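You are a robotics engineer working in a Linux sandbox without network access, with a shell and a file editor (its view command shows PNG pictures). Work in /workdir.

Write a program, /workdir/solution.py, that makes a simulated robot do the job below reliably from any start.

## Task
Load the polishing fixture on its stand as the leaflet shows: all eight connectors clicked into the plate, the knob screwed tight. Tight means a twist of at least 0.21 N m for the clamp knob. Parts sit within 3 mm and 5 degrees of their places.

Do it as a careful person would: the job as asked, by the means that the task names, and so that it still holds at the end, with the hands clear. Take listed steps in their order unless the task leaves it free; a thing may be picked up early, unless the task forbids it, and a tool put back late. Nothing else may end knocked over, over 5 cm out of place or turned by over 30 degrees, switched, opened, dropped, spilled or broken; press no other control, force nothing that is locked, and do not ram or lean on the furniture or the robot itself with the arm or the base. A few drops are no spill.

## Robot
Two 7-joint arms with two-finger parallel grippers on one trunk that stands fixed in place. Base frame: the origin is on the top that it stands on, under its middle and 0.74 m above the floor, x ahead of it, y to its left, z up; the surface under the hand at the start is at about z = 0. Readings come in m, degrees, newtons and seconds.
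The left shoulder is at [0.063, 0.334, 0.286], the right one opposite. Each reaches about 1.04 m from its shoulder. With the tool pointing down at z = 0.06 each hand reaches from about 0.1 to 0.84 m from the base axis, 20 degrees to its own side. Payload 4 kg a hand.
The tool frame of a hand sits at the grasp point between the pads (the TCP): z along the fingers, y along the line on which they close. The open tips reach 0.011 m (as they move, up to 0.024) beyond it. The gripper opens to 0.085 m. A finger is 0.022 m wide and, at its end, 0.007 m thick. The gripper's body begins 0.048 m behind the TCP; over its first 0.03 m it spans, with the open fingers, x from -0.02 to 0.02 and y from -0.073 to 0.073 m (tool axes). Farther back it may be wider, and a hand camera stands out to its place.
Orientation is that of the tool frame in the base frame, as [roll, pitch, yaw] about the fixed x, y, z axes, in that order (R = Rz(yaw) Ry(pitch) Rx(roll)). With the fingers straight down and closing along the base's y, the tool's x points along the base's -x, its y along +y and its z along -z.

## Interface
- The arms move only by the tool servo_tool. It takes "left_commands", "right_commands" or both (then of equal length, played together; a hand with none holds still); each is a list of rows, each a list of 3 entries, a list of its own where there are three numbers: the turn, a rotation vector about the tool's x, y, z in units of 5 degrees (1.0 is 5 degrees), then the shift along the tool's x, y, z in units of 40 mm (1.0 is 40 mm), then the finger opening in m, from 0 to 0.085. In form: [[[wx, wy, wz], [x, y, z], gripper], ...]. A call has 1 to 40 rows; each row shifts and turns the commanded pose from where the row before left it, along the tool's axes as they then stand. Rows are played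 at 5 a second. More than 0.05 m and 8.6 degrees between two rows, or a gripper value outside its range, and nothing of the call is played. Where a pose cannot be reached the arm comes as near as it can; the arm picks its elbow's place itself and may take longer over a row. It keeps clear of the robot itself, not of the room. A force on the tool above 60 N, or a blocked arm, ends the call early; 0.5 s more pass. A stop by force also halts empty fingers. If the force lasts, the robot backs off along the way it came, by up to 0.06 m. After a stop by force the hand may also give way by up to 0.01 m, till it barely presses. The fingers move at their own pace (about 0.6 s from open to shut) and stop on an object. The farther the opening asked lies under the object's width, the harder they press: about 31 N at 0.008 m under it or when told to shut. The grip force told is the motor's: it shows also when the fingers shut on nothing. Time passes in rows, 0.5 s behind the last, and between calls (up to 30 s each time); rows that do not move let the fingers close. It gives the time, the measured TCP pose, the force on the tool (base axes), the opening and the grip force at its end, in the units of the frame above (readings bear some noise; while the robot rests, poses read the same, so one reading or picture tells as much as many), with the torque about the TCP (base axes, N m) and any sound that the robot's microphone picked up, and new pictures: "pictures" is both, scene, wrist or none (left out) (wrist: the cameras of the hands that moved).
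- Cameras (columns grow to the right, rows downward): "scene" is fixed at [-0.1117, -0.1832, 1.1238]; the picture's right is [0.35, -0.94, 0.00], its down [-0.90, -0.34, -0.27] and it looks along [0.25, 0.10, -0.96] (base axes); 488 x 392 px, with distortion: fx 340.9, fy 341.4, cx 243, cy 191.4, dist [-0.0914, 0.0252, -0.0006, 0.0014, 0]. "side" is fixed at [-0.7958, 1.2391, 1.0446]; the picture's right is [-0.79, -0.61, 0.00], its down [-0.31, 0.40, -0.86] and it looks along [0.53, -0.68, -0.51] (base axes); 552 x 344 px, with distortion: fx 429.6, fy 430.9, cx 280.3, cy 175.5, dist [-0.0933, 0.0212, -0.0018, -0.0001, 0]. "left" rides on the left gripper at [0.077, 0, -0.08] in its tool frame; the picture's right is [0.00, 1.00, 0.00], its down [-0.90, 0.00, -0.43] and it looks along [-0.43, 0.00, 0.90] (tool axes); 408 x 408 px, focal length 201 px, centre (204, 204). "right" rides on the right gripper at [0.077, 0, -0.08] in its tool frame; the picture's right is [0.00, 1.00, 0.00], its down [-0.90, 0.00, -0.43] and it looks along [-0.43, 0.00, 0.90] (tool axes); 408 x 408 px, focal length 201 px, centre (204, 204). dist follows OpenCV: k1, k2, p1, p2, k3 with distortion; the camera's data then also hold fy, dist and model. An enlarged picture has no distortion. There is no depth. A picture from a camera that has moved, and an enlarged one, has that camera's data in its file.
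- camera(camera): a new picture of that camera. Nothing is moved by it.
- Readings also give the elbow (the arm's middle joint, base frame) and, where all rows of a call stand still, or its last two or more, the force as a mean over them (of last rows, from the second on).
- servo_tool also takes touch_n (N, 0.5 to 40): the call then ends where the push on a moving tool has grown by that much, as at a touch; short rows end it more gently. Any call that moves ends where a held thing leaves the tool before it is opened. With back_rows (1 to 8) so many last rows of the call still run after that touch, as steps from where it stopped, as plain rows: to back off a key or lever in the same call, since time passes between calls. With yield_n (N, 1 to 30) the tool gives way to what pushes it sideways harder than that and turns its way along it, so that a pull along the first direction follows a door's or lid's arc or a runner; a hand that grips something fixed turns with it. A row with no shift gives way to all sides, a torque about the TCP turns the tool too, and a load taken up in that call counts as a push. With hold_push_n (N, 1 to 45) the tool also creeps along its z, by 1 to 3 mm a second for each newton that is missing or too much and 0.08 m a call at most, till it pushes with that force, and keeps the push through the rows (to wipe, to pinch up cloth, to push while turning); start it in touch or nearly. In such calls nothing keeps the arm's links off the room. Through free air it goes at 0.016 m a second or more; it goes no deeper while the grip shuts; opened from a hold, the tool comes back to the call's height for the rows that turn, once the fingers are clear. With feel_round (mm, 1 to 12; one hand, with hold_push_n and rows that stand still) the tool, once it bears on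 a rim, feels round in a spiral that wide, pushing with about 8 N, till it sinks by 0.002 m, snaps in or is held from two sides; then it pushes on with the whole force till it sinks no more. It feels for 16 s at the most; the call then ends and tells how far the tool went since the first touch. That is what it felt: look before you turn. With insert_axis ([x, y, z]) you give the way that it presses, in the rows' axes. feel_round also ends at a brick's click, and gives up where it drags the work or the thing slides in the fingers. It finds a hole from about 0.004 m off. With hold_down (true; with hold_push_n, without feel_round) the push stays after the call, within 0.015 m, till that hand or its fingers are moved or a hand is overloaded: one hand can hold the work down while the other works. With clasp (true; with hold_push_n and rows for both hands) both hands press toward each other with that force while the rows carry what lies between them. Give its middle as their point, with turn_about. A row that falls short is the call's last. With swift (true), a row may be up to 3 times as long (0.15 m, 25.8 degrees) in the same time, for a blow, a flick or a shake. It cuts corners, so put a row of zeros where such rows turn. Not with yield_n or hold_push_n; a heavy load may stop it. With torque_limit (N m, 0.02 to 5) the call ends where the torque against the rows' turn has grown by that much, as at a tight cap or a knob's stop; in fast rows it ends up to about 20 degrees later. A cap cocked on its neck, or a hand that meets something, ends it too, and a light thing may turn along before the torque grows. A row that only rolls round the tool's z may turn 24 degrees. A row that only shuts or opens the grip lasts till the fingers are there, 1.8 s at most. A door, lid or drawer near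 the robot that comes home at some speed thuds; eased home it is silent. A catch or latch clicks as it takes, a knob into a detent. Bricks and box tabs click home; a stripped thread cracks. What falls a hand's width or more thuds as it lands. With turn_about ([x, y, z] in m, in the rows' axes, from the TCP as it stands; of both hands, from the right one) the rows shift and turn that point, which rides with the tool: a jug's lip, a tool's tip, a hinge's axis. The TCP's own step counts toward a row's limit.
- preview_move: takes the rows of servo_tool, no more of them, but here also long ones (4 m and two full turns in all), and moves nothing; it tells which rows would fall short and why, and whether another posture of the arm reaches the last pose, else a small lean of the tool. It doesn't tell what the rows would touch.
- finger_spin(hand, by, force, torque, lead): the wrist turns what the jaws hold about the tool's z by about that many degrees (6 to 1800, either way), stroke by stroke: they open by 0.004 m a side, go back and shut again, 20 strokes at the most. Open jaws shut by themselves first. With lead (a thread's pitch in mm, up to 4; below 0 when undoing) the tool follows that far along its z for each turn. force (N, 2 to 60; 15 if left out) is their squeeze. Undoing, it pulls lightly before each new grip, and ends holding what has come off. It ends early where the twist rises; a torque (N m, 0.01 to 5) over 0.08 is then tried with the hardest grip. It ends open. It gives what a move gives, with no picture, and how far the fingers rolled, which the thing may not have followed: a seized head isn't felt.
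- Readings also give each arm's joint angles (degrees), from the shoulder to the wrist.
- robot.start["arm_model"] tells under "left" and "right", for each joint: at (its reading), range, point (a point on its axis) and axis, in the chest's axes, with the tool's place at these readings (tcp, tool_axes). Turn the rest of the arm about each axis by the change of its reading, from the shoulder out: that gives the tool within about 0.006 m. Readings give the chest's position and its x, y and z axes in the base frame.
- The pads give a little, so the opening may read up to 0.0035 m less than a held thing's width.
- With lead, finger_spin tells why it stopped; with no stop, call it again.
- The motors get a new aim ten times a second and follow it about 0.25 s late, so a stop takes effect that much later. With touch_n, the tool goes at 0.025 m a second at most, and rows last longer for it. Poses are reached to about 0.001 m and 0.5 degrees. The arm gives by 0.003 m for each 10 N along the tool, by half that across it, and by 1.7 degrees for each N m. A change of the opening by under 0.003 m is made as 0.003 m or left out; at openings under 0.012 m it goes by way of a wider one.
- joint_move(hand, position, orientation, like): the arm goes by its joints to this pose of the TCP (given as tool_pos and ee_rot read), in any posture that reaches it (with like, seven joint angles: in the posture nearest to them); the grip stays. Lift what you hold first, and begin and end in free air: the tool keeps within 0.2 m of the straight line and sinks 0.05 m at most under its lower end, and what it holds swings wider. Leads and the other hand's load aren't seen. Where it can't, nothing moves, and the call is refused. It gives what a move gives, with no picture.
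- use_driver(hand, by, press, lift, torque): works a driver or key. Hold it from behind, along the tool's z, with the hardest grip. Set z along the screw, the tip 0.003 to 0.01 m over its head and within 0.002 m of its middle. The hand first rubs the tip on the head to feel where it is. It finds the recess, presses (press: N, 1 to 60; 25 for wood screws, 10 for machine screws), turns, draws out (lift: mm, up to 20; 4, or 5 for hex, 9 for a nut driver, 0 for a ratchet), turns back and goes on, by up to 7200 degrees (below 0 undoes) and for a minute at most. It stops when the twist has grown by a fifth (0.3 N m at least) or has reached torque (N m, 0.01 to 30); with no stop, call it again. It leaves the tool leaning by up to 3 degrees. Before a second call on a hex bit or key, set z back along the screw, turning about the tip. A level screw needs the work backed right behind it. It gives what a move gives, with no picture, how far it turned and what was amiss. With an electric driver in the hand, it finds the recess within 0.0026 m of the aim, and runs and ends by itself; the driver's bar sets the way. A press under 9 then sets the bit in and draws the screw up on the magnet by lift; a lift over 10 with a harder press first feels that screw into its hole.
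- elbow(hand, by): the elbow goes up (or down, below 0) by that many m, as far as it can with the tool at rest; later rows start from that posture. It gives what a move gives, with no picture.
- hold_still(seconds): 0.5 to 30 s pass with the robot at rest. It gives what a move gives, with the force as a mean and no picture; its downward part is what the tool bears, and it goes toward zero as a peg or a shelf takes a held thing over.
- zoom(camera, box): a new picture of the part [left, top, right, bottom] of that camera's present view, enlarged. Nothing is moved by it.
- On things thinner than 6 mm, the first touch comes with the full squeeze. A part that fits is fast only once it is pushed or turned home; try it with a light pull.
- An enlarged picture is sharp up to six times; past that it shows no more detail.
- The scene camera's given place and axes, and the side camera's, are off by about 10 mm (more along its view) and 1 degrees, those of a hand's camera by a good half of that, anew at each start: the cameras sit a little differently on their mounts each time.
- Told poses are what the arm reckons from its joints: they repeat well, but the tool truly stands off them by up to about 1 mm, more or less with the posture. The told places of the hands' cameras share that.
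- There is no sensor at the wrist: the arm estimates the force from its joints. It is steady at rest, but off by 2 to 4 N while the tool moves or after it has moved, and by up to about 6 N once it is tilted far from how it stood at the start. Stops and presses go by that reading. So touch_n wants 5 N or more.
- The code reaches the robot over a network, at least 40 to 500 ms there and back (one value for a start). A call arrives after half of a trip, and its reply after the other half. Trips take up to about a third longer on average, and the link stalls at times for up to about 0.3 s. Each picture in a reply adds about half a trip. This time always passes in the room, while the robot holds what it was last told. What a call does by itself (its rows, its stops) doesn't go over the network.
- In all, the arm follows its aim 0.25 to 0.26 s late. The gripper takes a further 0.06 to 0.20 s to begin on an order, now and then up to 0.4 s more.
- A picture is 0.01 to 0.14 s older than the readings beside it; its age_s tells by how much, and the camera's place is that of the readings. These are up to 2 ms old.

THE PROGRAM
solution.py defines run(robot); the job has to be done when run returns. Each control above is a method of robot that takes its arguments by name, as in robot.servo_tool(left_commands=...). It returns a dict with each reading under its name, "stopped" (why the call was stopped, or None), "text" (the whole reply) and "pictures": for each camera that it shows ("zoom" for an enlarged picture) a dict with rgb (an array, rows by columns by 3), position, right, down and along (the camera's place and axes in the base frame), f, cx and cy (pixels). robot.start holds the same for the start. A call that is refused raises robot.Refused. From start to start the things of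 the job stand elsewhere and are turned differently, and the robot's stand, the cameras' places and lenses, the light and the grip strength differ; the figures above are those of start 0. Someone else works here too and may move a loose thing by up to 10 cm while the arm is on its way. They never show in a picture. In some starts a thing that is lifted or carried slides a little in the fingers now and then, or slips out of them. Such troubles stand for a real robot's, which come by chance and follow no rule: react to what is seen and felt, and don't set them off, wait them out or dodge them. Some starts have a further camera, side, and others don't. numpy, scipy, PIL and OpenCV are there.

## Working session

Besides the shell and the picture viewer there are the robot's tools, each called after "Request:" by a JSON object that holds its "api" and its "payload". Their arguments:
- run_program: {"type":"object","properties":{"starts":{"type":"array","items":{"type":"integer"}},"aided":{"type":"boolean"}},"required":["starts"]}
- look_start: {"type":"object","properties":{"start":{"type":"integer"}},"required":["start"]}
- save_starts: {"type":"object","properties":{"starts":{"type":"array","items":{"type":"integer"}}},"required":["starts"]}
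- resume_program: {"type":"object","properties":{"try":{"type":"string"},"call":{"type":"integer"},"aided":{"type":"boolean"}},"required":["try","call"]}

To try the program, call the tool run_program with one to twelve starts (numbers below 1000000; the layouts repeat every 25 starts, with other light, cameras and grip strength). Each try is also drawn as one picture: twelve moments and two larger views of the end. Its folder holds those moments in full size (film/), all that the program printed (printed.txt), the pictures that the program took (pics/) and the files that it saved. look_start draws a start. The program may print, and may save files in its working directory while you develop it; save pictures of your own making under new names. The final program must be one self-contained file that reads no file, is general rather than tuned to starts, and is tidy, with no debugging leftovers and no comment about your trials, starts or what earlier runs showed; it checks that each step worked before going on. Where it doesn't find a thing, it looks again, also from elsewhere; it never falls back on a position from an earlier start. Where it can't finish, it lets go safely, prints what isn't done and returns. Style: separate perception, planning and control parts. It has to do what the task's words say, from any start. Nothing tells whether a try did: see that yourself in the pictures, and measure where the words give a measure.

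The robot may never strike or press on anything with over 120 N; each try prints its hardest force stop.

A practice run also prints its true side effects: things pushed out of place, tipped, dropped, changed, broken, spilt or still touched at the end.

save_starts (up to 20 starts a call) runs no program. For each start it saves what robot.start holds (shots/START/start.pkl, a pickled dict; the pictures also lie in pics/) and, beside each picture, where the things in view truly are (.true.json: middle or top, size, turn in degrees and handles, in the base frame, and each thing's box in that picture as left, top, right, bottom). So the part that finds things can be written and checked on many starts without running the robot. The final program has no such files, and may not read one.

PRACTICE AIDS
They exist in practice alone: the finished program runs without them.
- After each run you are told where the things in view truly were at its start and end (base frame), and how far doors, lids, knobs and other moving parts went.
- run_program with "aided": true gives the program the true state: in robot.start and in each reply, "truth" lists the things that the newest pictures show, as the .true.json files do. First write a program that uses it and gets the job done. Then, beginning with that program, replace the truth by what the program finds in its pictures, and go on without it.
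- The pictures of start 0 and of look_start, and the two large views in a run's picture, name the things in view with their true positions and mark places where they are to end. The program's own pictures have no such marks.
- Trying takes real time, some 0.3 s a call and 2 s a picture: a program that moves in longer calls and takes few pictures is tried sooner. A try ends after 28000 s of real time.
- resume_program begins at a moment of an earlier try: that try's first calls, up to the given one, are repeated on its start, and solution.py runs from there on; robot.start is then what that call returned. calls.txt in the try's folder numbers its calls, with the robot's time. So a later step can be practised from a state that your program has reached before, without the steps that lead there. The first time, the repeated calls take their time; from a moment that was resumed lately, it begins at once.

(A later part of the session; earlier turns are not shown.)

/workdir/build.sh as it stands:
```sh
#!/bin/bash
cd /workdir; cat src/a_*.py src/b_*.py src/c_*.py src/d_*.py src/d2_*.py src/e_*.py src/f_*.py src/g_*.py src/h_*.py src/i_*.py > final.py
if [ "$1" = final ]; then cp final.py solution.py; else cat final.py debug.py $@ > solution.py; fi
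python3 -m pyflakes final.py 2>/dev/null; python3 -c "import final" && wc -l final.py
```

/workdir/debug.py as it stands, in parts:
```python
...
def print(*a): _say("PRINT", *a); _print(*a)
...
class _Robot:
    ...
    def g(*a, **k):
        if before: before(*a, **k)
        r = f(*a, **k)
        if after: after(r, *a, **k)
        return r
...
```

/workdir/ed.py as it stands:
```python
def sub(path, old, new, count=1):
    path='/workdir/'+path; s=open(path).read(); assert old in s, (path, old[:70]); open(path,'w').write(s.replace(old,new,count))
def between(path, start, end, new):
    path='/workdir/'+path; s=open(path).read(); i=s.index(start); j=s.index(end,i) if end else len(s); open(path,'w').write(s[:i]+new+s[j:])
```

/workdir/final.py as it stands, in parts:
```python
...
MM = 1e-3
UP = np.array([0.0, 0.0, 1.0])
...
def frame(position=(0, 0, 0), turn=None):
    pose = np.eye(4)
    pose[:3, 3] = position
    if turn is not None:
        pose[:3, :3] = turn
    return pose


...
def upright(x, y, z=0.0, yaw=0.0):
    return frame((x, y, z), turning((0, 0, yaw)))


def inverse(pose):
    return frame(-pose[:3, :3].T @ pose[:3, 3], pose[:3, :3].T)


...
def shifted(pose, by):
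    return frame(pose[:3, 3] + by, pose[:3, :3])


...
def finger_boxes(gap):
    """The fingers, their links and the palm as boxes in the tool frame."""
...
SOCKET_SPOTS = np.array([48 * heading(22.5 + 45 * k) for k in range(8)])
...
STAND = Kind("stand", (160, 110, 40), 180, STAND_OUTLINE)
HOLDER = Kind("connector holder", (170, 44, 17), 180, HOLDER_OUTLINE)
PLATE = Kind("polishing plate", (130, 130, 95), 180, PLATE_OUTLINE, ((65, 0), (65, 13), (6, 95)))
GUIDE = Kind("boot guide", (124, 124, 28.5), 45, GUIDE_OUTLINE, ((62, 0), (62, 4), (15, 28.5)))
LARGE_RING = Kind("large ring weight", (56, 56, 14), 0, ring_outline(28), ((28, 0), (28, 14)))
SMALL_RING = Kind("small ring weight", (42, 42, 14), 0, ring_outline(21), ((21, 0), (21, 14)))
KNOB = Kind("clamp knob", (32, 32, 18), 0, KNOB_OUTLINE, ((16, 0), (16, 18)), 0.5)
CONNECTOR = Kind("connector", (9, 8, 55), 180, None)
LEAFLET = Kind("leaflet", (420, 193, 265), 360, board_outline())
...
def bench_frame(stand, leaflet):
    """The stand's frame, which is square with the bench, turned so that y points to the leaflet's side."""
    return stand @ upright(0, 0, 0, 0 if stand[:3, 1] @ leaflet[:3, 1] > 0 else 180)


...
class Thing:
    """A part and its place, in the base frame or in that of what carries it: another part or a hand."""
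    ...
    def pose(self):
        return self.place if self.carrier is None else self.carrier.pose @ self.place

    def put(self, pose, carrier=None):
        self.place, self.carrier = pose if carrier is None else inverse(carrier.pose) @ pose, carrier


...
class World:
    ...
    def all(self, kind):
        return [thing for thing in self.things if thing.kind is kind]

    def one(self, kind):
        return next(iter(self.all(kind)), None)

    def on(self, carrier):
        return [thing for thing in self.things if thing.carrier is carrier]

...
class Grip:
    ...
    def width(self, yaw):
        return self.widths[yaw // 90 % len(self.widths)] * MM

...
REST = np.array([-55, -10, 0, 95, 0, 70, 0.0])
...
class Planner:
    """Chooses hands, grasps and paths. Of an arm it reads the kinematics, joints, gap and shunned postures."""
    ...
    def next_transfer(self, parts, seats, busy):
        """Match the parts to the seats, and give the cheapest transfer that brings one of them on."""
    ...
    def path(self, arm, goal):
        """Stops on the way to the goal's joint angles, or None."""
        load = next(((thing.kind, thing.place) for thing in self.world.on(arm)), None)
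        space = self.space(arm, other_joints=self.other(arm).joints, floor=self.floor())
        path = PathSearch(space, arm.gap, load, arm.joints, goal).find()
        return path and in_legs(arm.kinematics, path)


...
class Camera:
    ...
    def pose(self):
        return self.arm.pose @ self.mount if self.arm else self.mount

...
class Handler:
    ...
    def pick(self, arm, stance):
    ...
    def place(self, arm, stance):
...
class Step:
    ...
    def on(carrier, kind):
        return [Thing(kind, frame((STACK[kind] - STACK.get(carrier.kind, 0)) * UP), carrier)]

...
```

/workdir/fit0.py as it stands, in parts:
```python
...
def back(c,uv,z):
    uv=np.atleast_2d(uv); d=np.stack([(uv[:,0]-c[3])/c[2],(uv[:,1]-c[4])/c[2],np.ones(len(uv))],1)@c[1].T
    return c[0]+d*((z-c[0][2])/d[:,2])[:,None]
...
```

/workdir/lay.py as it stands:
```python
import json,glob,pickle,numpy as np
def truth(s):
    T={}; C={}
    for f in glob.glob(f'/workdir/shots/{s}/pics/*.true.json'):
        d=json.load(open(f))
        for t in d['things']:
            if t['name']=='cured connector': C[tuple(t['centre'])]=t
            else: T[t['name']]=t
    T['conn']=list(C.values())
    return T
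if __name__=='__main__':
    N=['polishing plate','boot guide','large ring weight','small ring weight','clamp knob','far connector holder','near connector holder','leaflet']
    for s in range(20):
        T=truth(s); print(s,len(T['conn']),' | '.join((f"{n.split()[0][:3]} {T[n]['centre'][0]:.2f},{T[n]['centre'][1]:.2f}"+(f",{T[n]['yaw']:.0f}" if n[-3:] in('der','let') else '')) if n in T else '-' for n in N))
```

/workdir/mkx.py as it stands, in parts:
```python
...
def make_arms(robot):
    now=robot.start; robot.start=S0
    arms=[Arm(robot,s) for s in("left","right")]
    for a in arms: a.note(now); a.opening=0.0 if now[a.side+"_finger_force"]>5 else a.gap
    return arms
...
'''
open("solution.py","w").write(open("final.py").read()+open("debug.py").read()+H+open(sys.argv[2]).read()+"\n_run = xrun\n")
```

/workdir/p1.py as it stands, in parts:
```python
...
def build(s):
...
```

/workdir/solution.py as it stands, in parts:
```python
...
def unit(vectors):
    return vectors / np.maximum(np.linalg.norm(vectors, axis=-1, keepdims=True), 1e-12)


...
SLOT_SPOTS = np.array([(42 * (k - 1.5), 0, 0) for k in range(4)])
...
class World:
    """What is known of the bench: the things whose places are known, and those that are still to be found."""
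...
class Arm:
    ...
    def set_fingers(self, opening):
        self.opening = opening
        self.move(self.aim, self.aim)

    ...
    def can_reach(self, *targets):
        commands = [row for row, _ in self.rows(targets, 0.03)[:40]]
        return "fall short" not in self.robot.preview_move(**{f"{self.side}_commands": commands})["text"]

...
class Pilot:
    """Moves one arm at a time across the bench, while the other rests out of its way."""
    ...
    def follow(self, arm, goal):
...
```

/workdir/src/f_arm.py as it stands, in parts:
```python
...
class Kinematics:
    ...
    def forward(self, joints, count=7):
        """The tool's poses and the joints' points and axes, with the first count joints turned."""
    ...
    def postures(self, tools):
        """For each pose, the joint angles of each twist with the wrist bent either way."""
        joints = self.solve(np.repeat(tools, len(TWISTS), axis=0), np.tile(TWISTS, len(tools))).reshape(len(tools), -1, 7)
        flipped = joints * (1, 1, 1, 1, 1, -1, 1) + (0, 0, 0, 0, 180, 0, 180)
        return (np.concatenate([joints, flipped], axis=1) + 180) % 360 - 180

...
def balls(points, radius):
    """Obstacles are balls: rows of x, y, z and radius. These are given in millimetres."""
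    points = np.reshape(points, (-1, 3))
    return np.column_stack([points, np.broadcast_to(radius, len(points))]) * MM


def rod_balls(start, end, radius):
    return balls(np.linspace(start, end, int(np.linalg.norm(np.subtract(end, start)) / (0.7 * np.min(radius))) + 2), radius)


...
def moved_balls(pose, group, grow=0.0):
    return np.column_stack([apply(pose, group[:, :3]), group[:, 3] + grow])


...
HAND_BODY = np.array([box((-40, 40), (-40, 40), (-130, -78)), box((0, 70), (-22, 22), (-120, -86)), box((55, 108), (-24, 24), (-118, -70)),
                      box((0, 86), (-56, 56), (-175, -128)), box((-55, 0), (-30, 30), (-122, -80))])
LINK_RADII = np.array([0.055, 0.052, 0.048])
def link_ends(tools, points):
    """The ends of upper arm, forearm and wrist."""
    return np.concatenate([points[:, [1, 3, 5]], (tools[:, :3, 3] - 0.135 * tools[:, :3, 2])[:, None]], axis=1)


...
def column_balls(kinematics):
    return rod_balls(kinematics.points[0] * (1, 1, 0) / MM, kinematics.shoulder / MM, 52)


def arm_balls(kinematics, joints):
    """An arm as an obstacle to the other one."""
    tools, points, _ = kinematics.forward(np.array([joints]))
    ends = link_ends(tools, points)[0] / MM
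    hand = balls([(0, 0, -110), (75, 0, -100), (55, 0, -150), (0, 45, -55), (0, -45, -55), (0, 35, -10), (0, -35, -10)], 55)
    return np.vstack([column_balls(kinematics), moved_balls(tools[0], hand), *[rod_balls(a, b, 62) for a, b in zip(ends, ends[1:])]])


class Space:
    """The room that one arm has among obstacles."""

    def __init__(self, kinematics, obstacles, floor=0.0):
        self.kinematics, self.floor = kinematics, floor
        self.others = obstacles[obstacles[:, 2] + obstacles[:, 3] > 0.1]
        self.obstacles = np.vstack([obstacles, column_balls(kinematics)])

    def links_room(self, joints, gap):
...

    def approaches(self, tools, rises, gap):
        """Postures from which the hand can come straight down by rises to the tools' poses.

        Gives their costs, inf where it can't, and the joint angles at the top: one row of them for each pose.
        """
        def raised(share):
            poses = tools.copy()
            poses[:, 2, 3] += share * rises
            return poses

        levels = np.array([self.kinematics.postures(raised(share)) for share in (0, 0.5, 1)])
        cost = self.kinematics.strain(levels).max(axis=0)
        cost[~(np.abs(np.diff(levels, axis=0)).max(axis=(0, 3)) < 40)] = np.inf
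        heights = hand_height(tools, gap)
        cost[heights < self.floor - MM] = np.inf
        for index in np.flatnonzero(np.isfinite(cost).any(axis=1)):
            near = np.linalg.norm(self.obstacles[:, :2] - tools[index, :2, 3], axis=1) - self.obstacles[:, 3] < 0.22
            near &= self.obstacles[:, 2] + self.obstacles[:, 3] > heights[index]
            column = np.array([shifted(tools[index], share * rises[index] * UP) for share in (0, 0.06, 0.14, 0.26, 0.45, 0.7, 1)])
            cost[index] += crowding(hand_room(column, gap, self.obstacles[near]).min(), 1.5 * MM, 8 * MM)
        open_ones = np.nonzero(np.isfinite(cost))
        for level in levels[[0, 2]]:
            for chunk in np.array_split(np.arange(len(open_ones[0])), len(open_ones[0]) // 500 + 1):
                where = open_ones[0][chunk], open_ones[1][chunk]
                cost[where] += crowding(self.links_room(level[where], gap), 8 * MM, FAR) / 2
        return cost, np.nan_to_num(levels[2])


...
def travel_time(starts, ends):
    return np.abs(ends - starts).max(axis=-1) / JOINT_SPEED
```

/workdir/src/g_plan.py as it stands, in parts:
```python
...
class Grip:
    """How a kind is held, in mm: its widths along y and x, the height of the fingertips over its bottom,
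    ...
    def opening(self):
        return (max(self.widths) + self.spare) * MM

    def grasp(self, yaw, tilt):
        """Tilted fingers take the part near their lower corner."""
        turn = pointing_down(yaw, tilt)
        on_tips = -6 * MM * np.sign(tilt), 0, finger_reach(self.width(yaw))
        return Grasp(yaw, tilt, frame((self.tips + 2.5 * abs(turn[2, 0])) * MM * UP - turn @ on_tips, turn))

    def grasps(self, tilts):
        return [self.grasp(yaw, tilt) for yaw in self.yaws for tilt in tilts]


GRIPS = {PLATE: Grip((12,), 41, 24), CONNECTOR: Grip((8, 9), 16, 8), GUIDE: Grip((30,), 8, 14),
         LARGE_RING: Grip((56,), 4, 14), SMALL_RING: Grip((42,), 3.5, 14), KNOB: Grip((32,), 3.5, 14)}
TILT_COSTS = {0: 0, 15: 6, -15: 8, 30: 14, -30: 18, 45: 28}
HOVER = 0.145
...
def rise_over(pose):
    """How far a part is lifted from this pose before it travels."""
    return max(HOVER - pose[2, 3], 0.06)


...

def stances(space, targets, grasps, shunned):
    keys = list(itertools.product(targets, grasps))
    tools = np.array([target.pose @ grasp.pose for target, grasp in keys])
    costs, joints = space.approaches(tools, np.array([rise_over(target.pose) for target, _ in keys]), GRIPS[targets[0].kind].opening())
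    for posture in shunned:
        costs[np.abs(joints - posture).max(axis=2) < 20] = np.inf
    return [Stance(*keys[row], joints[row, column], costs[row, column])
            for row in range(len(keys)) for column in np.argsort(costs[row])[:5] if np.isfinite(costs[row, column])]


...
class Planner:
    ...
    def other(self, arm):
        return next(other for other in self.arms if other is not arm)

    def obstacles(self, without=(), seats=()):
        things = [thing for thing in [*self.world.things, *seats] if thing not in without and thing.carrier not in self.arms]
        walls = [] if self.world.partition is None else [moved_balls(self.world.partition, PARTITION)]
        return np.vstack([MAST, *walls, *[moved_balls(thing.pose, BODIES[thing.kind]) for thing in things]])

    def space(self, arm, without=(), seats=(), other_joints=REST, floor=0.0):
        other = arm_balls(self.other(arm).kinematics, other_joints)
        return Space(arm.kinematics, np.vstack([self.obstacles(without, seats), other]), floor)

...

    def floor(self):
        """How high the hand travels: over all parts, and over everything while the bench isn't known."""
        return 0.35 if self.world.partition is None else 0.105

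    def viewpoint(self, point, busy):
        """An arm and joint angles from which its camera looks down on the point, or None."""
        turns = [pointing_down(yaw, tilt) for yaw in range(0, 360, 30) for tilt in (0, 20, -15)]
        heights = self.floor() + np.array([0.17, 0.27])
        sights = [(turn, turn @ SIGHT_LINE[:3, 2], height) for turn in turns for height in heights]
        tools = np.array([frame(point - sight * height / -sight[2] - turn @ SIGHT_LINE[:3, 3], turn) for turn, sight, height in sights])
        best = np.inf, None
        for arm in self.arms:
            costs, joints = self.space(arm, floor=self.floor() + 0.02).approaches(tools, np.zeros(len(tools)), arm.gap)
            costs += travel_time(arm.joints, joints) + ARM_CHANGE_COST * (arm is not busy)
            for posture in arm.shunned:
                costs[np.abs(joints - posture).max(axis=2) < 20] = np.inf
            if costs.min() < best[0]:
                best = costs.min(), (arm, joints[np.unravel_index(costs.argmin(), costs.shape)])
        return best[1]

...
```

```bash
cd /workdir && cat p1.py && python3 - <<'E'
from ed import *
between("src/f_arm.py","def arm_balls(","class Space:",'''def box_balls(low, high, cell=28 * MM):
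    counts = np.ceil((high - low) / cell)
    size = (high - low) / counts
    return balls((low + size * (np.array(list(np.ndindex(*counts.astype(int)))) + 0.5)) / MM, np.linalg.norm(size) / 2 / MM)


def arm_balls(kinematics, joints, gap):
    """An arm as an obstacle to the other one."""
    tools, points, _ = kinematics.forward(np.array([joints]))
    ends = link_ends(tools, points)[0] / MM
    hand = np.vstack([box_balls(*corners) for corners in (*finger_boxes(gap), *HAND_BODY)])
    links = [rod_balls(start, end, radius / MM + 4) for start, end, radius in zip(ends, ends[1:], LINK_RADII)]
    return np.vstack([column_balls(kinematics), moved_balls(tools[0], hand), *links])


''')
sub("src/f_arm.py",'''    def approaches(self, tools, rises, gap):
        """Postures from which the hand can come straight down by rises to the tools' poses.

        Gives their costs, inf where it can't, and the joint angles at the top: one row of them for each pose.
        """
        def raised(share):
            poses = tools.copy()
            poses[:, 2, 3] += share * rises
            return poses

        levels = np.array([self.kinematics.postures(raised(share)) for share in (0, 0.5, 1)])''','''    def approaches(self, tools, backs, gap):
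        """Postures from which the hand can come straight to the tools' poses, starting these shifts back.

        Gives their costs, inf where it can't, and the joint angles at the start: one row of them for each pose.
        """
        def drawn_back(share):
            poses = tools.copy()
            poses[:, :3, 3] += share * backs
            return poses

        levels = np.array([self.kinematics.postures(drawn_back(share)) for share in (0, 0.5, 1)])''')
sub("src/f_arm.py","- self.obstacles[:, 3] < 0.22","- self.obstacles[:, 3] < 0.25")
sub("src/f_arm.py","shifted(tools[index], share * rises[index] * UP)","shifted(tools[index], share * backs[index])")
sub("src/g_plan.py",'''def stances(space, targets, grasps, shunned):
    keys = list(itertools.product(targets, grasps))
    tools = np.array([target.pose @ grasp.pose for target, grasp in keys])
    costs, joints = space.approaches(tools, np.array([rise_over(target.pose) for target, _ in keys]), GRIPS[targets[0].kind].opening())
''','''def stances(space, targets, grasps, shunned, run_up=None):
    """The hand comes from above, or over the length run_up along its own axis."""
    keys = list(itertools.product(targets, grasps))
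    tools = np.array([target.pose @ grasp.pose for target, grasp in keys])
    backs = -run_up * tools[:, :3, 2] if run_up else np.outer([rise_over(target.pose) for target, _ in keys], UP)
    costs, joints = space.approaches(tools, backs, GRIPS[targets[0].kind].opening())
''')
sub("src/g_plan.py","""        other = arm_balls(self.other(arm).kinematics, other_joints)""","""        other = arm_balls(self.other(arm).kinematics, other_joints, self.other(arm).gap)""")
sub("src/g_plan.py","approaches(tools, np.zeros(len(tools)), arm.gap)","approaches(tools, np.zeros((len(tools), 3)), arm.gap)")
sub("src/g_plan.py","TILT_COSTS = {","STEADYING_GRASPS = Grip((12,), 62, 24).grasps((35, 48, 60, 72, -35, -50))\nRUN_UP = 0.07\nTILT_COSTS = {")
sub("src/g_plan.py",'''    def floor(self):''','''    def steadyings(self, arm, plate, other_joints):
        """The stances in which the arm holds the plate by its post beside the other arm, the cheapest first."""
        found = stances(self.space(arm, other_joints=other_joints), [plate], STEADYING_GRASPS, arm.shunned, RUN_UP)
        return sorted(found, key=lambda stance: stance.cost + travel_time(arm.joints, stance.joints))

    def floor(self):''')
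E
./build.sh
```

```text
from dev import *
from lay import truth
load('a','b','c','d','e','f','g'); G=globals()
F=pickle.load(open('found.pkl','rb'))
def build(s):
    st=pickle.load(open(f'shots/{s}/start.pkl','rb')); T=truth(s); W=World(); f=F[s]
    for n,t in T.items():
        for k in (HOLDER,PLATE,GUIDE,LARGE_RING,SMALL_RING,KNOB):
            if n.endswith(k.name): W.things.append(Thing(k,upright(*t['centre'][:2],0,t['yaw'])))
    for n,p,sc in f['found']:
        if n=='stand' and not W.one(STAND): W.things.append(Thing(STAND,upright(*p[:2,3],0,yaw_of(p))))
        if n!='stand' and len(W.all(HOLDER))<2 and apart(p,W.one(HOLDER).pose)>.04: W.things.append(Thing(HOLDER,upright(*p[:2,3],0,yaw_of(p))))
    if len(W.all(HOLDER))<2:
        H=W.one(HOLDER); c=np.array([t['centre'] for t in T['conn'] if abs(apply(inverse(H.pose),t['centre'])[1])>.02])
        W.things.append(Thing(HOLDER,upright(*c.mean(0)[:2],0,np.degrees(np.arctan2(*np.linalg.svd(c[:,:2]-c[:,:2].mean(0))[2][0][::-1])))))
    for H in W.all(HOLDER):
        for sp in SLOT_SPOTS: W.things.append(Thing(CONNECTOR,frame((sp+8*UP)*MM),H))
    W.things.append(Thing(LEAFLET,upright(*f['leaflet'][:2,3],0,yaw_of(f['leaflet'])))); W.mat=f['corners']; W.partition=find_partition(W.mat,bench_frame(W.one(STAND).pose,W.one(LEAFLET).pose),W.one(LEAFLET).pose)
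    chest=frame(st['chest position'],np.transpose(st['chest axes']))
    K={sd:Kinematics(st['arm_model'][sd],chest) for sd in('left','right')}
    return st,W,K
if __name__=='__main__':
    for s in range(20):
        st,W,K=build(s); S=W.one(STAND); L=W.one(LEAFLET)
        print(s,None if S is None else (S.pose[:2,3],round(yaw_of(S.pose))),round(yaw_of(L.pose)),None if S is None else apply(inverse(L.pose),S.pose[:3,3]),np.array(st['left_joint angles']).round(),np.array(st['right_joint angles']).round())
    print(K['left'].limits.T,K['left'].axes,K['right'].axes)
    for sd in K:
        print(K[sd].forward(np.array([[0,-10,0,95,0,70,0],[60,-10,0,95,0,70,0.]]))[0][:,:3,3])
    print({k.name:len(v) for k,v in BODIES.items()},len(PARTITION),len(MAST))
1832 final.py
```

```bash
cd /workdir && cat > p2.py <<'E'
from p1 import *
class A:
    def __init__(s,side,k,q): s.side,s.kinematics,s.joints,s.gap,s.shunned=side,k,np.array(q),.085,[]
    @property
    def pose(s): return s.kinematics.forward(s.joints[None])[0][0]
def at_bottom(arm,stance):
    q=arm.kinematics.postures((stance.target.pose@stance.grasp.pose)[None])[0]
    return q[np.nanargmin(np.abs(q-stance.joints).max(axis=1))]
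def sim(s,verbose=True):
    st,W,K=build(s); arms=[A(sd,K[sd],st[sd+'_joint angles']) for sd in K]; P=Planner(W,arms); busy=None; line=''; T=0; t00=time.time()
    S,PL=W.one(STAND),W.one(PLATE); out=[]; n=[0,0,0]; helps=[]
    def go(arm,q):
        nonlocal T
        t0=time.time(); p=P.path(arm,q)
        if p is None: arm.joints=q; return 'NOPATH'
        d=sum(travel_time(a,b)+.7 for a,b in zip([arm.joints]+p,p)); T+=d; arm.joints=q
        return f"{len(p)}:{d:.0f}"+(f"({time.time()-t0:.0f}s)" if time.time()-t0>1 else '')
    def move(things,seats):
        nonlocal busy
        while seats:
            t0=time.time(); t=P.next_transfer(things,seats,busy); dt=time.time()-t0
            if not t: out.append(f"{things[0].kind.name[:5]} NONE"); th=things.pop(); g=seats.pop(); th.put(g.pose,g.carrier); continue
            arm=t.arm; th=t.pick.target; r=''; seat=t.place.target; o=P.other(arm)
            if arm is not busy:
                r='park '+go(o,REST.copy())+' '; busy=arm; n[1]+=1
            arm.gap=GRIPS[th.kind].opening(); r+=go(arm,t.pick.joints); th.place,th.carrier=inverse(t.pick.grasp.pose),arm; arm.gap=GRIPS[th.kind].width(0)
            r+=' '+go(arm,t.place.joints); n[2]+=t.pick.grasp.tilt!=0
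            if seat in seats and th.kind is CONNECTOR:
                arm.joints=at_bottom(arm,t.place); o.gap=GRIPS[PLATE].opening(); hs=P.steadyings(o,PL,arm.joints)
                if hs:
                    h=hs[0]; r+=f" help y{h.grasp.yaw} t{h.grasp.tilt} c{h.cost:.0f} n{len(hs)} "+go(o,h.joints); o.joints=REST.copy()
                else: r+=" NOHELP"
                helps.append(round(hs[0].cost) if hs else '-'); arm.joints=t.place.joints
            th.put(seat.pose,seat.carrier)
            if seat in seats: seats.remove(seat); things.remove(th)
            else: r+=f' STAGE {seat.pose[:2,3]}'; n[0]+=1
            out.append(f"{th.kind.name[:5]} {arm.side[0]} y{t.pick.grasp.yaw} t{t.pick.grasp.tilt} c{t.pick.cost:.0f}+{t.place.cost:.0f}={t.cost:.0f} [{dt:.1f}s] {r}")
    move([PL],[Thing(PLATE,upright(0,0,.03),S)])
    B=inverse(bench_frame(S.pose,W.one(LEAFLET).pose)); far=lambda t:-(B@t.pose)[1,3]
    socks=sorted([Thing(CONNECTOR,frame((sp+3*UP)*MM),PL) for sp in SOCKET_SPOTS],key=far)
    for H,gs in zip(sorted(W.all(HOLDER),key=far),(socks[:4],socks[4:])): move(W.on(H),gs)
    for k,z in((GUIDE,28),(LARGE_RING,56.5),(SMALL_RING,70.5),(KNOB,92)): move([W.one(k)],[Thing(k,upright(0,0,z*MM),PL)])
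    print('==',s,S.pose[:2,3],'travel',round(T),'cpu',round(time.time()-t00),'stage/switch/tilted',n,'helps',*helps,*['\n  '+o for o in out if verbose or 'NOP' in o or 'NONE' in o],flush=True)
if __name__=='__main__':
    for s in eval(sys.argv[1]): sim(s,len(sys.argv)>2)
E
time python3 p2.py "[4]" v 2>&1 | grep -v Warn; (python3 p2.py "range(0,20,2)" > v/a.txt 2>&1 & python3 p2.py "range(1,20,2)" > v/b.txt 2>&1; wait; cat v/a.txt v/b.txt)
```

```text
== 4 [0.21 0.05] travel 154 cpu 29 stage/switch/tilted [0, 3, 5] helps - 0 0 1 - 4 1 0 
  polis r y240 t0 c2+0=16 [1.1s] park 1:7 2:7 2:3 
  conne r y180 t0 c1+4=9 [0.8s] 1:3 1:2 NOHELP 
  conne r y180 t-15 c0+0=11 [0.6s] 1:1 1:3 help y315 t60 c0 n13 6:15(4s) 
  conne r y90 t-15 c1+1=13 [0.4s] 1:3 1:2 help y315 t60 c0 n27 NOPATH 
  conne r y90 t-15 c0+1=13 [0.2s] 1:3 1:3 help y120 t-35 c1 n31 2:9(1s) 
  conne r y0 t0 c3+4=11 [0.7s] 1:3 1:2 NOHELP 
  conne r y180 t15 c2+2=19 [0.6s] 2:10 1:3 help y315 t72 c4 n3 NOPATH 
  conne l y90 t0 c4+5=23 [0.3s] park 3:10 2:7 1:3 help y255 t-50 c1 n20 2:5 
  conne l y90 t0 c5+4=13 [0.2s] 1:3 1:3 help y270 t-50 c0 n15 2:6 
  boot  l y270 t-15 c1+0=15 [1.1s] 1:4 1:3 
  large l y300 t0 c2+0=10 [1.0s] 1:5 1:5 
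  small l y240 t0 c0+0=4 [1.6s] 1:3 1:3 
  clamp r y195 t0 c0+0=15 [0.3s] park 2:7 3:8 1:2
== 0 [ 0.25 -0.  ] travel 129 cpu 25 stage/switch/tilted [0, 4, 6] helps - - - 1 - 5 0 - 
  conne r y180 t-15 c3+1=15 [0.8s] 1:2 1:3 help y300 t60 c5 n7 NOPATH
== 2 [ 0.25 -0.24] travel 186 cpu 35 stage/switch/tilted [1, 6, 7] helps 1 - - 1 0 - 0 - 
  conne l y270 t15 c1+6=35 [0.5s] park 1:3 2:8 NOPATH NOHELP
== 4 [0.21 0.05] travel 141 cpu 42 stage/switch/tilted [0, 3, 5] helps - 0 0 1 - 4 1 0 
  conne r y180 t-15 c0+0=11 [0.8s] 1:1 1:3 help y315 t60 c0 n13 NOPATH 
  conne r y90 t-15 c1+1=13 [0.9s] 1:3 1:2 help y315 t60 c0 n27 NOPATH 
  conne r y180 t15 c2+2=19 [0.8s] 2:10 1:3 help y315 t72 c4 n3 NOPATH
== 6 [0.25 0.  ] travel 152 cpu 19 stage/switch/tilted [0, 4, 4] helps 2 - 1 - - - 17 18
== 8 [0.21 0.05] travel 131 cpu 46 stage/switch/tilted [0, 2, 4] helps - 11 3 3 2 - 0 1 
  conne r y180 t0 c1+3=8 [0.9s] 1:2 1:3 help y315 t72 c11 n3 NOPATH 
  conne r y90 t0 c1+4=9 [0.6s] 1:3 1:2 help y255 t72 c3 n4 NOPATH 
  conne r y90 t0 c1+4=9 [0.2s] 1:3 1:3 help y255 t72 c3 n4 NOPATH 
  conne r y180 t15 c2+2=17 [1.3s] 1:6 1:3 help y315 t72 c2 n3 NOPATH
== 10 [ 0.25 -0.1 ] travel 170 cpu 23 stage/switch/tilted [0, 5, 4] helps - - 2 1 - 0 0 0
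== 12 [ 0.25 -0.  ] travel 112 cpu 29 stage/switch/tilted [0, 2, 3] helps - - 1 1 - - 1 1 
  conne r y90 t0 c1+4=9 [0.4s] 1:3 1:2 help y300 t72 c1 n6 NOPATH 
  conne r y90 t0 c1+3=9 [0.3s] 1:3 1:3 help y300 t72 c1 n8 NOPATH
== 14 [ 0.25 -0.24] travel 185 cpu 30 stage/switch/tilted [2, 8, 3] helps 1 - - 1 0 0 - -
== 16 [ 0.25 -0.2 ] travel 180 cpu 33 stage/switch/tilted [2, 6, 7] helps 4 2 1 1 - - - 2 
  conne l y0 t0 c2+3=11 [0.7s] 1:6 1:2 help y210 t72 c4 n6 NOPATH
== 18 [ 0.25 -0.1 ] travel 141 cpu 36 stage/switch/tilted [0, 3, 4] helps 1 0 9 9 9 0 - - 
  conne r y0 t15 c1+0=14 [0.4s] 1:6 1:2 help y285 t72 c9 n5 NOPATH 
  conne l y0 t0 c0+3=18 [0.2s] park 2:9 3:8 1:2 help y225 t72 c9 n1 NOPATH 
  conne l y0 t0 c0+3=6 [0.7s] 1:2 1:2 help y225 t72 c9 n1 NOPATH
== 1 [ 0.26 -0.  ] travel 140 cpu 30 stage/switch/tilted [0, 3, 2] helps 1 2 - - - - - -
== 3 [ 0.26 -0.  ] travel 115 cpu 33 stage/switch/tilted [0, 3, 5] helps - - 1 1 - - 5 0 
  conne r y90 t0 c1+4=10 [0.4s] 1:3 1:3 help y300 t72 c1 n6 NOPATH 
  conne r y180 t-15 c3+1=17 [0.5s] 1:5 1:3 help y300 t60 c5 n7 NOPATH
== 5 [ 0.25 -0.2 ] travel 209 cpu 31 stage/switch/tilted [2, 8, 7] helps 2 0 1 0 - - - 6 
  conne l y0 t0 c1+3=18 [0.5s] park 2:6 2:6 2:4 help y210 t72 c6 n4 NOPATH
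== 7 [ 0.25 -0.2 ] travel 212 cpu 55 stage/switch/tilted [2, 6, 6] helps 2 1 1 - - 1 1 4 
  conne l y90 t-15 c5+10=39 [0.3s] 3:10 NOPATH help y255 t-35 c1 n46 2:4 
  conne l y180 t0 c0+4=20 [0.2s] park 2:5 2:8 1:3 help y210 t72 c4 n6 NOPATH
== 9 [ 0.25 -0.  ] travel 135 cpu 50 stage/switch/tilted [1, 4, 3] helps - - 3 3 5 - - - 
  conne r y90 t0 c4+4=13 [0.6s] 1:4 1:2 help y300 t72 c3 n5 NOPATH 
  conne r y90 t0 c5+4=12 [0.3s] 1:2 1:2 help y300 t72 c3 n3 NOPATH 
  conne r y180 t-15 c0+1=13 [0.7s] 1:3 1:3 help y300 t60 c5 n7 NOPATH
== 11 [ 0.25 -0.  ] travel 107 cpu 40 stage/switch/tilted [0, 2, 4] helps - - 3 3 - 6 0 - 
  conne r y90 t0 c1+4=9 [0.5s] 1:3 1:2 help y300 t72 c3 n5 NOPATH 
  conne r y90 t0 c1+4=10 [0.3s] 1:3 1:3 help y300 t72 c3 n3 NOPATH 
  conne r y180 t-15 c2+1=13 [0.7s] 1:2 1:2 help y300 t60 c6 n7 NOPATH
== 13 [0.2 0.1] travel 113 cpu 31 stage/switch/tilted [0, 3, 1] helps - - 1 1 - - - 1 
  conne r y90 t0 c1+4=10 [0.5s] 1:3 1:3 help y270 t72 c1 n7 NOPATH 
  conne r y90 t0 c4+4=14 [0.3s] 1:3 1:3 help y270 t72 c1 n6 NOPATH
== 15 [0.25 0.  ] travel 148 cpu 36 stage/switch/tilted [0, 4, 6] helps 2 1 - 2 5 - - 0 
  conne r y270 t15 c1+1=11 [0.7s] 1:2 1:2 help y300 t72 c1 n4 NOPATH 
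  conne r y180 t-15 c1+0=12 [0.3s] 1:2 1:3 help y300 t60 c2 n12 NOPATH 
  conne r y180 t-15 c0+1=13 [0.9s] 1:3 1:3 help y300 t60 c5 n7 NOPATH
== 17 [0.2  0.05] travel 129 cpu 34 stage/switch/tilted [0, 2, 4] helps - 11 - 3 11 - 1 1 
  conne r y180 t0 c1+4=9 [0.8s] 1:3 1:2 help y315 t72 c11 n3 NOPATH 
  conne r y180 t0 c1+4=10 [0.9s] 1:4 1:2 help y315 t72 c11 n3 NOPATH
== 19 [ 0.25 -0.  ] travel 118 cpu 25 stage/switch/tilted [0, 3, 5] helps - - - 1 5 0 - - 
  conne r y90 t0 c2+4=10 [0.4s] 1:4 1:2 help y300 t72 c1 n8 NOPATH 
  conne r y180 t-15 c0+1=14 [0.8s] 1:4 1:2 help y300 t60 c5 n7 NOPATH
real	0m30.225s
user	0m33.313s
sys	0m2.479s
```

```bash
cd /workdir && python3 - <<'E'
from ed import *
sub("mkx.py",'''open("solution.py"''','''import p1
_,W,_=p1.build(int(sys.argv[1]))
H+=f"""
def make_world():
    kinds={{k.name:k for k in (STAND,HOLDER,PLATE,GUIDE,LARGE_RING,SMALL_RING,KNOB,LEAFLET)}}
    W=World([Thing(kinds[n],np.array(p)) for n,p in {[(t.kind.name,t.pose.tolist()) for t in W.things if t.kind.name!='connector']!r}],[],np.array({W.mat.tolist()}),np.array({W.partition.tolist()}))
    for h in W.all(HOLDER): W.things+=[Thing(CONNECTOR,frame((s+8*UP)*MM),h) for s in SLOT_SPOTS]
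    return W
"""
open("solution.py"''')
E
cat > exp.py <<'E'
def xrun(robot):
    L,R=make_arms(robot); W=make_world(); P=Planner(W,[L,R]); pilot=Pilot(P)
    plate=W.one(PLATE); plate.put(upright(.2045,.049,.03,90),W.one(STAND))
    out=unit(np.array([223.25-204.8,92.32-48.9,0]))
    hs=P.steadyings(L,plate,R.joints); _print(len(hs), L.joints, R.joints)
    L.set_fingers(GRIPS[PLATE].opening())
    for h in hs[:4]:
        try: pilot.follow(L,h.joints); break
        except Setback as s: _print(s)
    else: return
    _print(h.grasp.yaw,h.grasp.tilt); goal=plate.pose@h.grasp.pose
    _print(L.can_reach(goal)); L.move(goal,step=.01); L.set_fingers(0.0); _print(L.pose[:3,3]-goal[:3,3], L.gap, L.force)
    robot.camera(camera="scene"); robot.camera(camera="left")
    R.move(R.aim); p0=R.pose; f0=R.force
    def tell(F):
        r=robot.camera(camera="right")["truth"]
        d=(R.pose[:3,3]-p0[:3,3])/MM; f=R.force-f0
        _print(F, np.array([d@out,d[2]]), np.array([f@out,f[2]]), R.torque, R.heard, [(x["name"][:5],x["centre"],x["tilt"]) for x in r if "plate" in x["name"] or abs(x["centre"][1]-.093)<.01])
    for d in (5,7.5,9,10.5,12,13.5,15,17,19):
        R.move(shifted(p0, -d*MM*UP), step=0.002); tell(d)
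        if R.heard: break
E
python3 mkx.py 4 exp.py && python3 -c "import solution"
```

```text
(no output)
```

Request:
{"api": "resume_program", "payload": {"try": "016_start4", "call": 89, "aided": true}}

```text
start 4: the program ran to its end; ended at 173 s after 29 calls; force stops 0; side effects: wp plate is still touched; wp plug5 is still touched; picture: runs/020_start4/film.png
truly, at the start (base frame, m): polishing plate middle [0.022, 0.171, 0.047], turned -97.0 degrees; boot guide middle [0.282, 0.462, 0.015], turned 66.0 degrees; large ring weight middle [0.193, -0.336, 0.007], turned 32.0 degrees; small ring weight middle [0.312, -0.123, 0.007], turned 96.0 degrees; cured connector middle [0.068, -0.065, 0.036], turned -82.0 degrees; cured connector middle [0.073, -0.106, 0.036], turned -82.0 degrees; cured connector middle [0.079, -0.148, 0.036], turned -82.0 degrees; cured connector middle [0.084, -0.189, 0.036], turned -82.0 degrees; cured connector middle [0.192, -0.094, 0.036], turned -70.0 degrees; cured connector middle [0.206, -0.134, 0.036], turned -70.0 degrees; cured connector middle [0.221, -0.173, 0.036], turned -70.0 degrees; cured connector middle [0.235, -0.212, 0.036], turned -70.0 degrees; clamp knob middle [0.218, 0.197, 0.009], turned 152.0 degrees; leaflet middle [0.481, -0.004, 0.133], turned -84.0 degrees; far connector holder middle [0.214, -0.153, 0.009], turned -70.0 degrees
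truly, at the end (base frame, m): polishing plate middle [0.205, 0.05, 0.078], turned -90.0 degrees; boot guide middle [0.282, 0.462, 0.015], turned 66.0 degrees; large ring weight middle [0.193, -0.336, 0.007], turned 32.0 degrees; small ring weight middle [0.312, -0.123, 0.007], turned 96.0 degrees; cured connector middle [0.068, -0.065, 0.036], turned -82.0 degrees; cured connector middle [0.073, -0.106, 0.036], turned -82.0 degrees; cured connector middle [0.079, -0.148, 0.036], turned -82.0 degrees; cured connector middle [0.084, -0.189, 0.036], turned -82.0 degrees; cured connector middle [0.223, 0.005, 0.061], turned -90.0 degrees; cured connector middle [0.223, 0.096, 0.061], turned -90.0 degrees; cured connector middle [0.221, -0.173, 0.036], turned -70.0 degrees; cured connector middle [0.235, -0.212, 0.036], turned -70.0 degrees; clamp knob middle [0.218, 0.197, 0.009], turned 152.0 degrees; far connector holder middle [0.214, -0.153, 0.009], turned -70.0 degrees; near connector holder middle [0.076, -0.127, 0.009], turned -82.0 degrees; leaflet middle [0.481, -0.004, 0.133], turned -84.0 degrees
13 [-54.4  -9.9   0.4  95.    0.2  70.   -0.3] [70.9 44.4 -1.7 87.   6.4 63.1 13.8]
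315 60
True
[0. 0. 0.] 0.0115 [ 1.4  2.2 -0.8]
5 [0. 0.] [-2.78 10.8 ] [-0.19  0.04  0.13]  [('polis', [0.205, 0.049, 0.077], 0), ('cured', [0.223, 0.094, 0.066], 0)]
7.5 [ 0.09 -0.1 ] [-3.73 14.7 ] [-0.25  0.06  0.13]  [('polis', [0.205, 0.049, 0.077], 0), ('cured', [0.223, 0.094, 0.066], 0)]
9 [ 0.18 -0.5 ] [-4.19 16.3 ] [-0.25  0.06  0.09]  [('polis', [0.205, 0.049, 0.077], 0), ('cured', [0.223, 0.094, 0.065], 0)]
10.5 [ 0.49 -0.8 ] [-4.56 18.4 ] [-0.27  0.1   0.08]  [('polis', [0.205, 0.05, 0.077], 0), ('cured', [0.223, 0.094, 0.065], 0)]
12 [ 1.04 -1.3 ] [-3.07 19.9 ] [-0.27  0.05  0.01]  [('polis', [0.205, 0.05, 0.077], 0), ('cured', [0.223, 0.095, 0.064], 2)]
13.5 [ 1.22 -1.6 ] [-3.67 21.8 ] [-0.32  0.08 -0.04]  [('polis', [0.205, 0.05, 0.078], 0), ('cured', [0.223, 0.095, 0.064], 3)]
15 [ 1.81 -2.  ] [-4.22 24.  ] [-0.34  0.12 -0.02]  [('polis', [0.205, 0.05, 0.078], 0), ('cured', [0.223, 0.096, 0.064], 4)]
17 [ 1.92 -5.3 ] [-4.64 22.1 ] [-0.07  0.22  0.08] heard: snap [('polis', [0.205, 0.05, 0.078], 0), ('cured', [0.223, 0.096, 0.061], 5)]
end {'calls': 29, 't': 172.2, 'pics': 0}
```

```bash
cd /workdir && tail -32 runs/020_start4/calls.txt | head -18; cat runs/020_start4/debug.txt | cut -c1-150 | head -12; ls runs/020_start4/pics | tail -14; cat > exp.py <<'E'
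def compliance(arm):
    tools, points, axes = arm.kinematics.forward(arm.joints[None])
    J = np.cross(axes[0], tools[0][:3,3]-points[0]).T
    R = arm.pose[:3,:3]
    return 1.2*(J@np.diag(1/np.array([2000.]*4+[500.]*3))@J.T + R@np.diag([.15e-3,.15e-3,.3e-3])@R.T)
def xrun(robot):
    L,R=make_arms(robot); C=compliance(R)
    out=unit(np.array([223.25-204.8,92.32-48.9,0]))
    p0=R.pose; f0=R.force
    def tell(F):
        r=robot.camera(camera="right")["truth"]
        d=(R.pose[:3,3]-p0[:3,3])/MM; f=R.force-f0
        _print(F, np.array([d@out,d[2]]), np.array([f@out,f@np.cross(UP,out),f[2]]), R.torque, R.heard, [(x["centre"],x["tilt"],x["yaw"]) for x in r if "plate" in x["name"] or abs(x["centre"][1]-.093)<.01])
    for F in (10,14,17,20,23,26,29,32,35):
        R.move(shifted(p0, C@(-F*UP-out*.12*F)), step=0.002); tell(F)
        if R.heard: break
E
python3 mkx.py 4 exp.py && python3 -c "import solution"
```

```text
87 123.1 s zoom
88 124.6 s servo_tool
89 126.8 s servo_tool
90 128.8 s servo_tool
91 135.6 s joint_move
92 138.2 s joint_move
93 142.6 s joint_move
94 145.5 s joint_move
95 149.2 s joint_move
96 152.9 s joint_move
97 153.3 s preview_move
98 155.7 s servo_tool
99 157.3 s servo_tool
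100 157.7 s camera
101 158.2 s camera
102 159.4 s servo_tool
103 160.9 s servo_tool
104 161.2 s camera
[1 t129]   servo l  [274.  633.2 446.8] F[-0.6  2.1 -0.4] g35.7   
[2 t136]   joint l  [603.9 366.  568.3] F[-0.1 -1.8 -1.6] g35.7 dq6 q[-31.  -2. -14.  86. -31.  45.  -1.]   
[3 t138]   joint l  [626.6  10.  720.7] F[-2.1 -1.7 -0.5] g35.7 dq3 q[  2.   6. -20.  78. -63.  20.  -1.]   
[4 t143]   joint l  [ 172.1 -405.   660.1] F[-0.5 -1.  -0.2] g35.7 dq1 q[  65.   22.  -33.   62. -127.  -30.   -2.]   
[5 t146]   joint l  [-158.3 -377.2  460. ] F[ 0.7 -1.3  0.2] g35.7 dq1 q[  84.   31.  -40.   65. -148.  -40.  -10.]   
[6 t149]   joint l  [  26.4 -144.5  239.9] F[-0.1 -1.4 -0.3] g35.7 dq1 q[  83.   32.  -38.   87. -142.  -77.  -18.]   
[7 t153]   joint l  [148.9  -7.3 147.4] F[-0.1  1.3 -0.9] g35.7 dq3 q[  99.   53.   -3.   87. -149.  -96.   20.]   
[9 t156]   servo l  [191.4  37.  111.7] F[ 0.7  2.  -0.1] g35.7   
[10 t157]   servo l  [191.6  36.2 112. ] F[ 1.4  2.2 -0.8] g11.5   
[13 t159]   servo r  [223.1  94.5  80.1] F[-0.3  0.1 -1.2] g8.0   
[14 t161]   servo r  [223.1  94.5  80.1] F[-1.3 -2.5  9.6] g8.0   
[16 t163]   servo r  [223.1  94.6  80. ] F[-1.6 -3.4 13.5] g8.0   
128_right.json
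128_right.png
130_right.json
130_right.png
132_right.json
132_right.png
135_right.json
135_right.png
137_right.json
137_right.png
139_right.json
139_right.png
141_right.json
141_right.png
```

Request:
{"api": "resume_program", "payload": {"try": "020_start4", "call": 102, "aided": true}}

```text
start 4: the program ran to its end; ended at 171 s after 14 calls; force stops 0; side effects: wp plate is still touched; wp plug5 is still touched; picture: runs/021_start4/film.png
truly, at the start (base frame, m): polishing plate middle [0.022, 0.171, 0.047], turned -97.0 degrees; boot guide middle [0.282, 0.462, 0.015], turned 66.0 degrees; large ring weight middle [0.193, -0.336, 0.007], turned 32.0 degrees; small ring weight middle [0.312, -0.123, 0.007], turned 96.0 degrees; cured connector middle [0.068, -0.065, 0.036], turned -82.0 degrees; cured connector middle [0.073, -0.106, 0.036], turned -82.0 degrees; cured connector middle [0.079, -0.148, 0.036], turned -82.0 degrees; cured connector middle [0.084, -0.189, 0.036], turned -82.0 degrees; cured connector middle [0.192, -0.094, 0.036], turned -70.0 degrees; cured connector middle [0.206, -0.134, 0.036], turned -70.0 degrees; cured connector middle [0.221, -0.173, 0.036], turned -70.0 degrees; cured connector middle [0.235, -0.212, 0.036], turned -70.0 degrees; clamp knob middle [0.218, 0.197, 0.009], turned 152.0 degrees; leaflet middle [0.481, -0.004, 0.133], turned -84.0 degrees; far connector holder middle [0.214, -0.153, 0.009], turned -70.0 degrees
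truly, at the end (base frame, m): polishing plate middle [0.205, 0.049, 0.077], turned -90.0 degrees; boot guide middle [0.282, 0.462, 0.015], turned 66.0 degrees; large ring weight middle [0.193, -0.336, 0.007], turned 32.0 degrees; small ring weight middle [0.312, -0.123, 0.007], turned 96.0 degrees; cured connector middle [0.068, -0.065, 0.036], turned -82.0 degrees; cured connector middle [0.073, -0.106, 0.036], turned -82.0 degrees; cured connector middle [0.079, -0.148, 0.036], turned -82.0 degrees; cured connector middle [0.084, -0.189, 0.036], turned -82.0 degrees; cured connector middle [0.223, 0.005, 0.061], turned -90.0 degrees; cured connector middle [0.223, 0.094, 0.061], turned -90.0 degrees; cured connector middle [0.221, -0.173, 0.036], turned -70.0 degrees; cured connector middle [0.235, -0.212, 0.036], turned -70.0 degrees; clamp knob middle [0.218, 0.197, 0.009], turned 152.0 degrees; far connector holder middle [0.214, -0.153, 0.009], turned -70.0 degrees; near connector holder middle [0.076, -0.127, 0.009], turned -82.0 degrees; leaflet middle [0.481, -0.004, 0.133], turned -84.0 degrees
10 [-0.35  0.  ] [ 1.06 -0.2   9.5 ] [-0.08 -0.06  0.11]  [([0.205, 0.049, 0.077], 0, -90.0), ([0.223, 0.094, 0.066], 0, -90.0)]
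14 [-0.35  0.  ] [-0.03 -0.45 13.7 ] [-0.1  -0.04  0.16]  [([0.205, 0.049, 0.077], 0, -90.0), ([0.223, 0.094, 0.066], 0, -90.0)]
17 [-0.26 -0.2 ] [-0.49 -0.64 15.3 ] [-0.1  -0.02  0.12]  [([0.205, 0.049, 0.077], 0, -90.0), ([0.223, 0.094, 0.066], 0, -90.0)]
20 [-0.45 -0.5 ] [ 1.51 -0.23 16.4 ] [-0.03  0.01  0.15]  [([0.205, 0.049, 0.077], 0, -90.0), ([0.223, 0.094, 0.065], 1, -90.0)]
23 [-0.63 -0.9 ] [ 0.79 -0.32 19.8 ] [-0.06  0.03  0.14]  [([0.205, 0.049, 0.077], 0, -90.0), ([0.223, 0.094, 0.065], 1, -90.0)]
26 [-0.63 -1.3 ] [-0.12 -0.49 21.8 ] [-0.05  0.04  0.12]  [([0.205, 0.049, 0.078], 0, -90.0), ([0.223, 0.094, 0.064], 1, -90.0)]
29 [-0.71 -5.  ] [ 1.68 -1.13 16.8 ] [ 0.01 -0.19  0.24] heard: snap [([0.205, 0.049, 0.077], 0, -90.0), ([0.223, 0.094, 0.061], 1, -90.0)]
end {'calls': 14, 't': 170.4, 'pics': 0}
```

```bash
cd /workdir && sed -i 's/for F in (10,14,17,20,23,26,29,32,35)/for F in (10,15,19,23,26,29,32,35,38,41,44)/; s/-out\*.12\*F/-out*.22*F/' exp.py && python3 mkx.py 4 exp.py && python3 -c "import solution"
```

```text
(no output)
```

Request:
{"api": "resume_program", "payload": {"try": "016_start4", "call": 89, "aided": true}}

```text
start 4: the program ran to its end; ended at 137 s after 12 calls; force stops 0; side effects: wp plug5 is still touched; picture: runs/022_start4/film.png
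truly, at the start (base frame, m): polishing plate middle [0.022, 0.171, 0.047], turned -97.0 degrees; boot guide middle [0.282, 0.462, 0.015], turned 66.0 degrees; large ring weight middle [0.193, -0.336, 0.007], turned 32.0 degrees; small ring weight middle [0.312, -0.123, 0.007], turned 96.0 degrees; cured connector middle [0.068, -0.065, 0.036], turned -82.0 degrees; cured connector middle [0.073, -0.106, 0.036], turned -82.0 degrees; cured connector middle [0.079, -0.148, 0.036], turned -82.0 degrees; cured connector middle [0.084, -0.189, 0.036], turned -82.0 degrees; cured connector middle [0.192, -0.094, 0.036], turned -70.0 degrees; cured connector middle [0.206, -0.134, 0.036], turned -70.0 degrees; cured connector middle [0.221, -0.173, 0.036], turned -70.0 degrees; cured connector middle [0.235, -0.212, 0.036], turned -70.0 degrees; clamp knob middle [0.218, 0.197, 0.009], turned 152.0 degrees; leaflet middle [0.481, -0.004, 0.133], turned -84.0 degrees; far connector holder middle [0.214, -0.153, 0.009], turned -70.0 degrees
truly, at the end (base frame, m): polishing plate middle [0.204, 0.049, 0.077], turned -90.0 degrees; boot guide middle [0.282, 0.462, 0.015], turned 66.0 degrees; large ring weight middle [0.193, -0.336, 0.007], turned 32.0 degrees; small ring weight middle [0.312, -0.123, 0.007], turned 96.0 degrees; cured connector middle [0.068, -0.065, 0.036], turned -82.0 degrees; cured connector middle [0.073, -0.106, 0.036], turned -82.0 degrees; cured connector middle [0.079, -0.148, 0.036], turned -82.0 degrees; cured connector middle [0.084, -0.189, 0.036], turned -82.0 degrees; cured connector middle [0.223, 0.005, 0.061], turned -90.0 degrees; cured connector middle [0.223, 0.093, 0.061], turned -90.0 degrees; cured connector middle [0.221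, -0.173, 0.036], turned -70.0 degrees; cured connector middle [0.235, -0.212, 0.036], turned -70.0 degrees; clamp knob middle [0.218, 0.197, 0.009], turned 152.0 degrees; far connector holder middle [0.214, -0.153, 0.009], turned -70.0 degrees; leaflet middle [0.481, -0.004, 0.133], turned -84.0 degrees; near connector holder middle [0.076, -0.127, 0.009], turned -82.0 degrees
10 [-0.35  0.  ] [ 0.96 -0.46  9.2 ] [-0.07 -0.05  0.12]  [([0.204, 0.049, 0.077], 0, -90.0), ([0.223, 0.094, 0.066], 0, -90.0)]
15 [-0.58  0.  ] [ 2.23 -0.14 12.3 ] [-0.01 -0.11  0.13]  [([0.204, 0.049, 0.077], 0, -90.0), ([0.223, 0.093, 0.066], 1, -90.0)]
19 [-0.58 -0.3 ] [ 1.42 -0.27 15.8 ] [-0.03 -0.12  0.12]  [([0.204, 0.049, 0.077], 0, -90.0), ([0.223, 0.093, 0.065], 1, -90.0)]
23 [-0.47 -0.7 ] [ 1.65 -0.82 19.4 ] [-0.1  -0.14  0.16]  [([0.204, 0.049, 0.077], 0, -90.0), ([0.223, 0.093, 0.065], 1, -90.0)]
26 [-0.51 -1.4 ] [ 2.77 -0.13 19.8 ] [-0.05 -0.22  0.17]  [([0.205, 0.05, 0.078], 1, -90.0), ([0.223, 0.093, 0.064], 1, -90.0)]
29 [-0.62 -4.4 ] [ 4.27 -0.58 16.  ] [-0.11 -0.07  0.24] heard: snap [([0.204, 0.049, 0.077], 0, -90.0), ([0.223, 0.093, 0.061], 1, -90.0)]
end {'calls': 12, 't': 136.6, 'pics': 0}
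```

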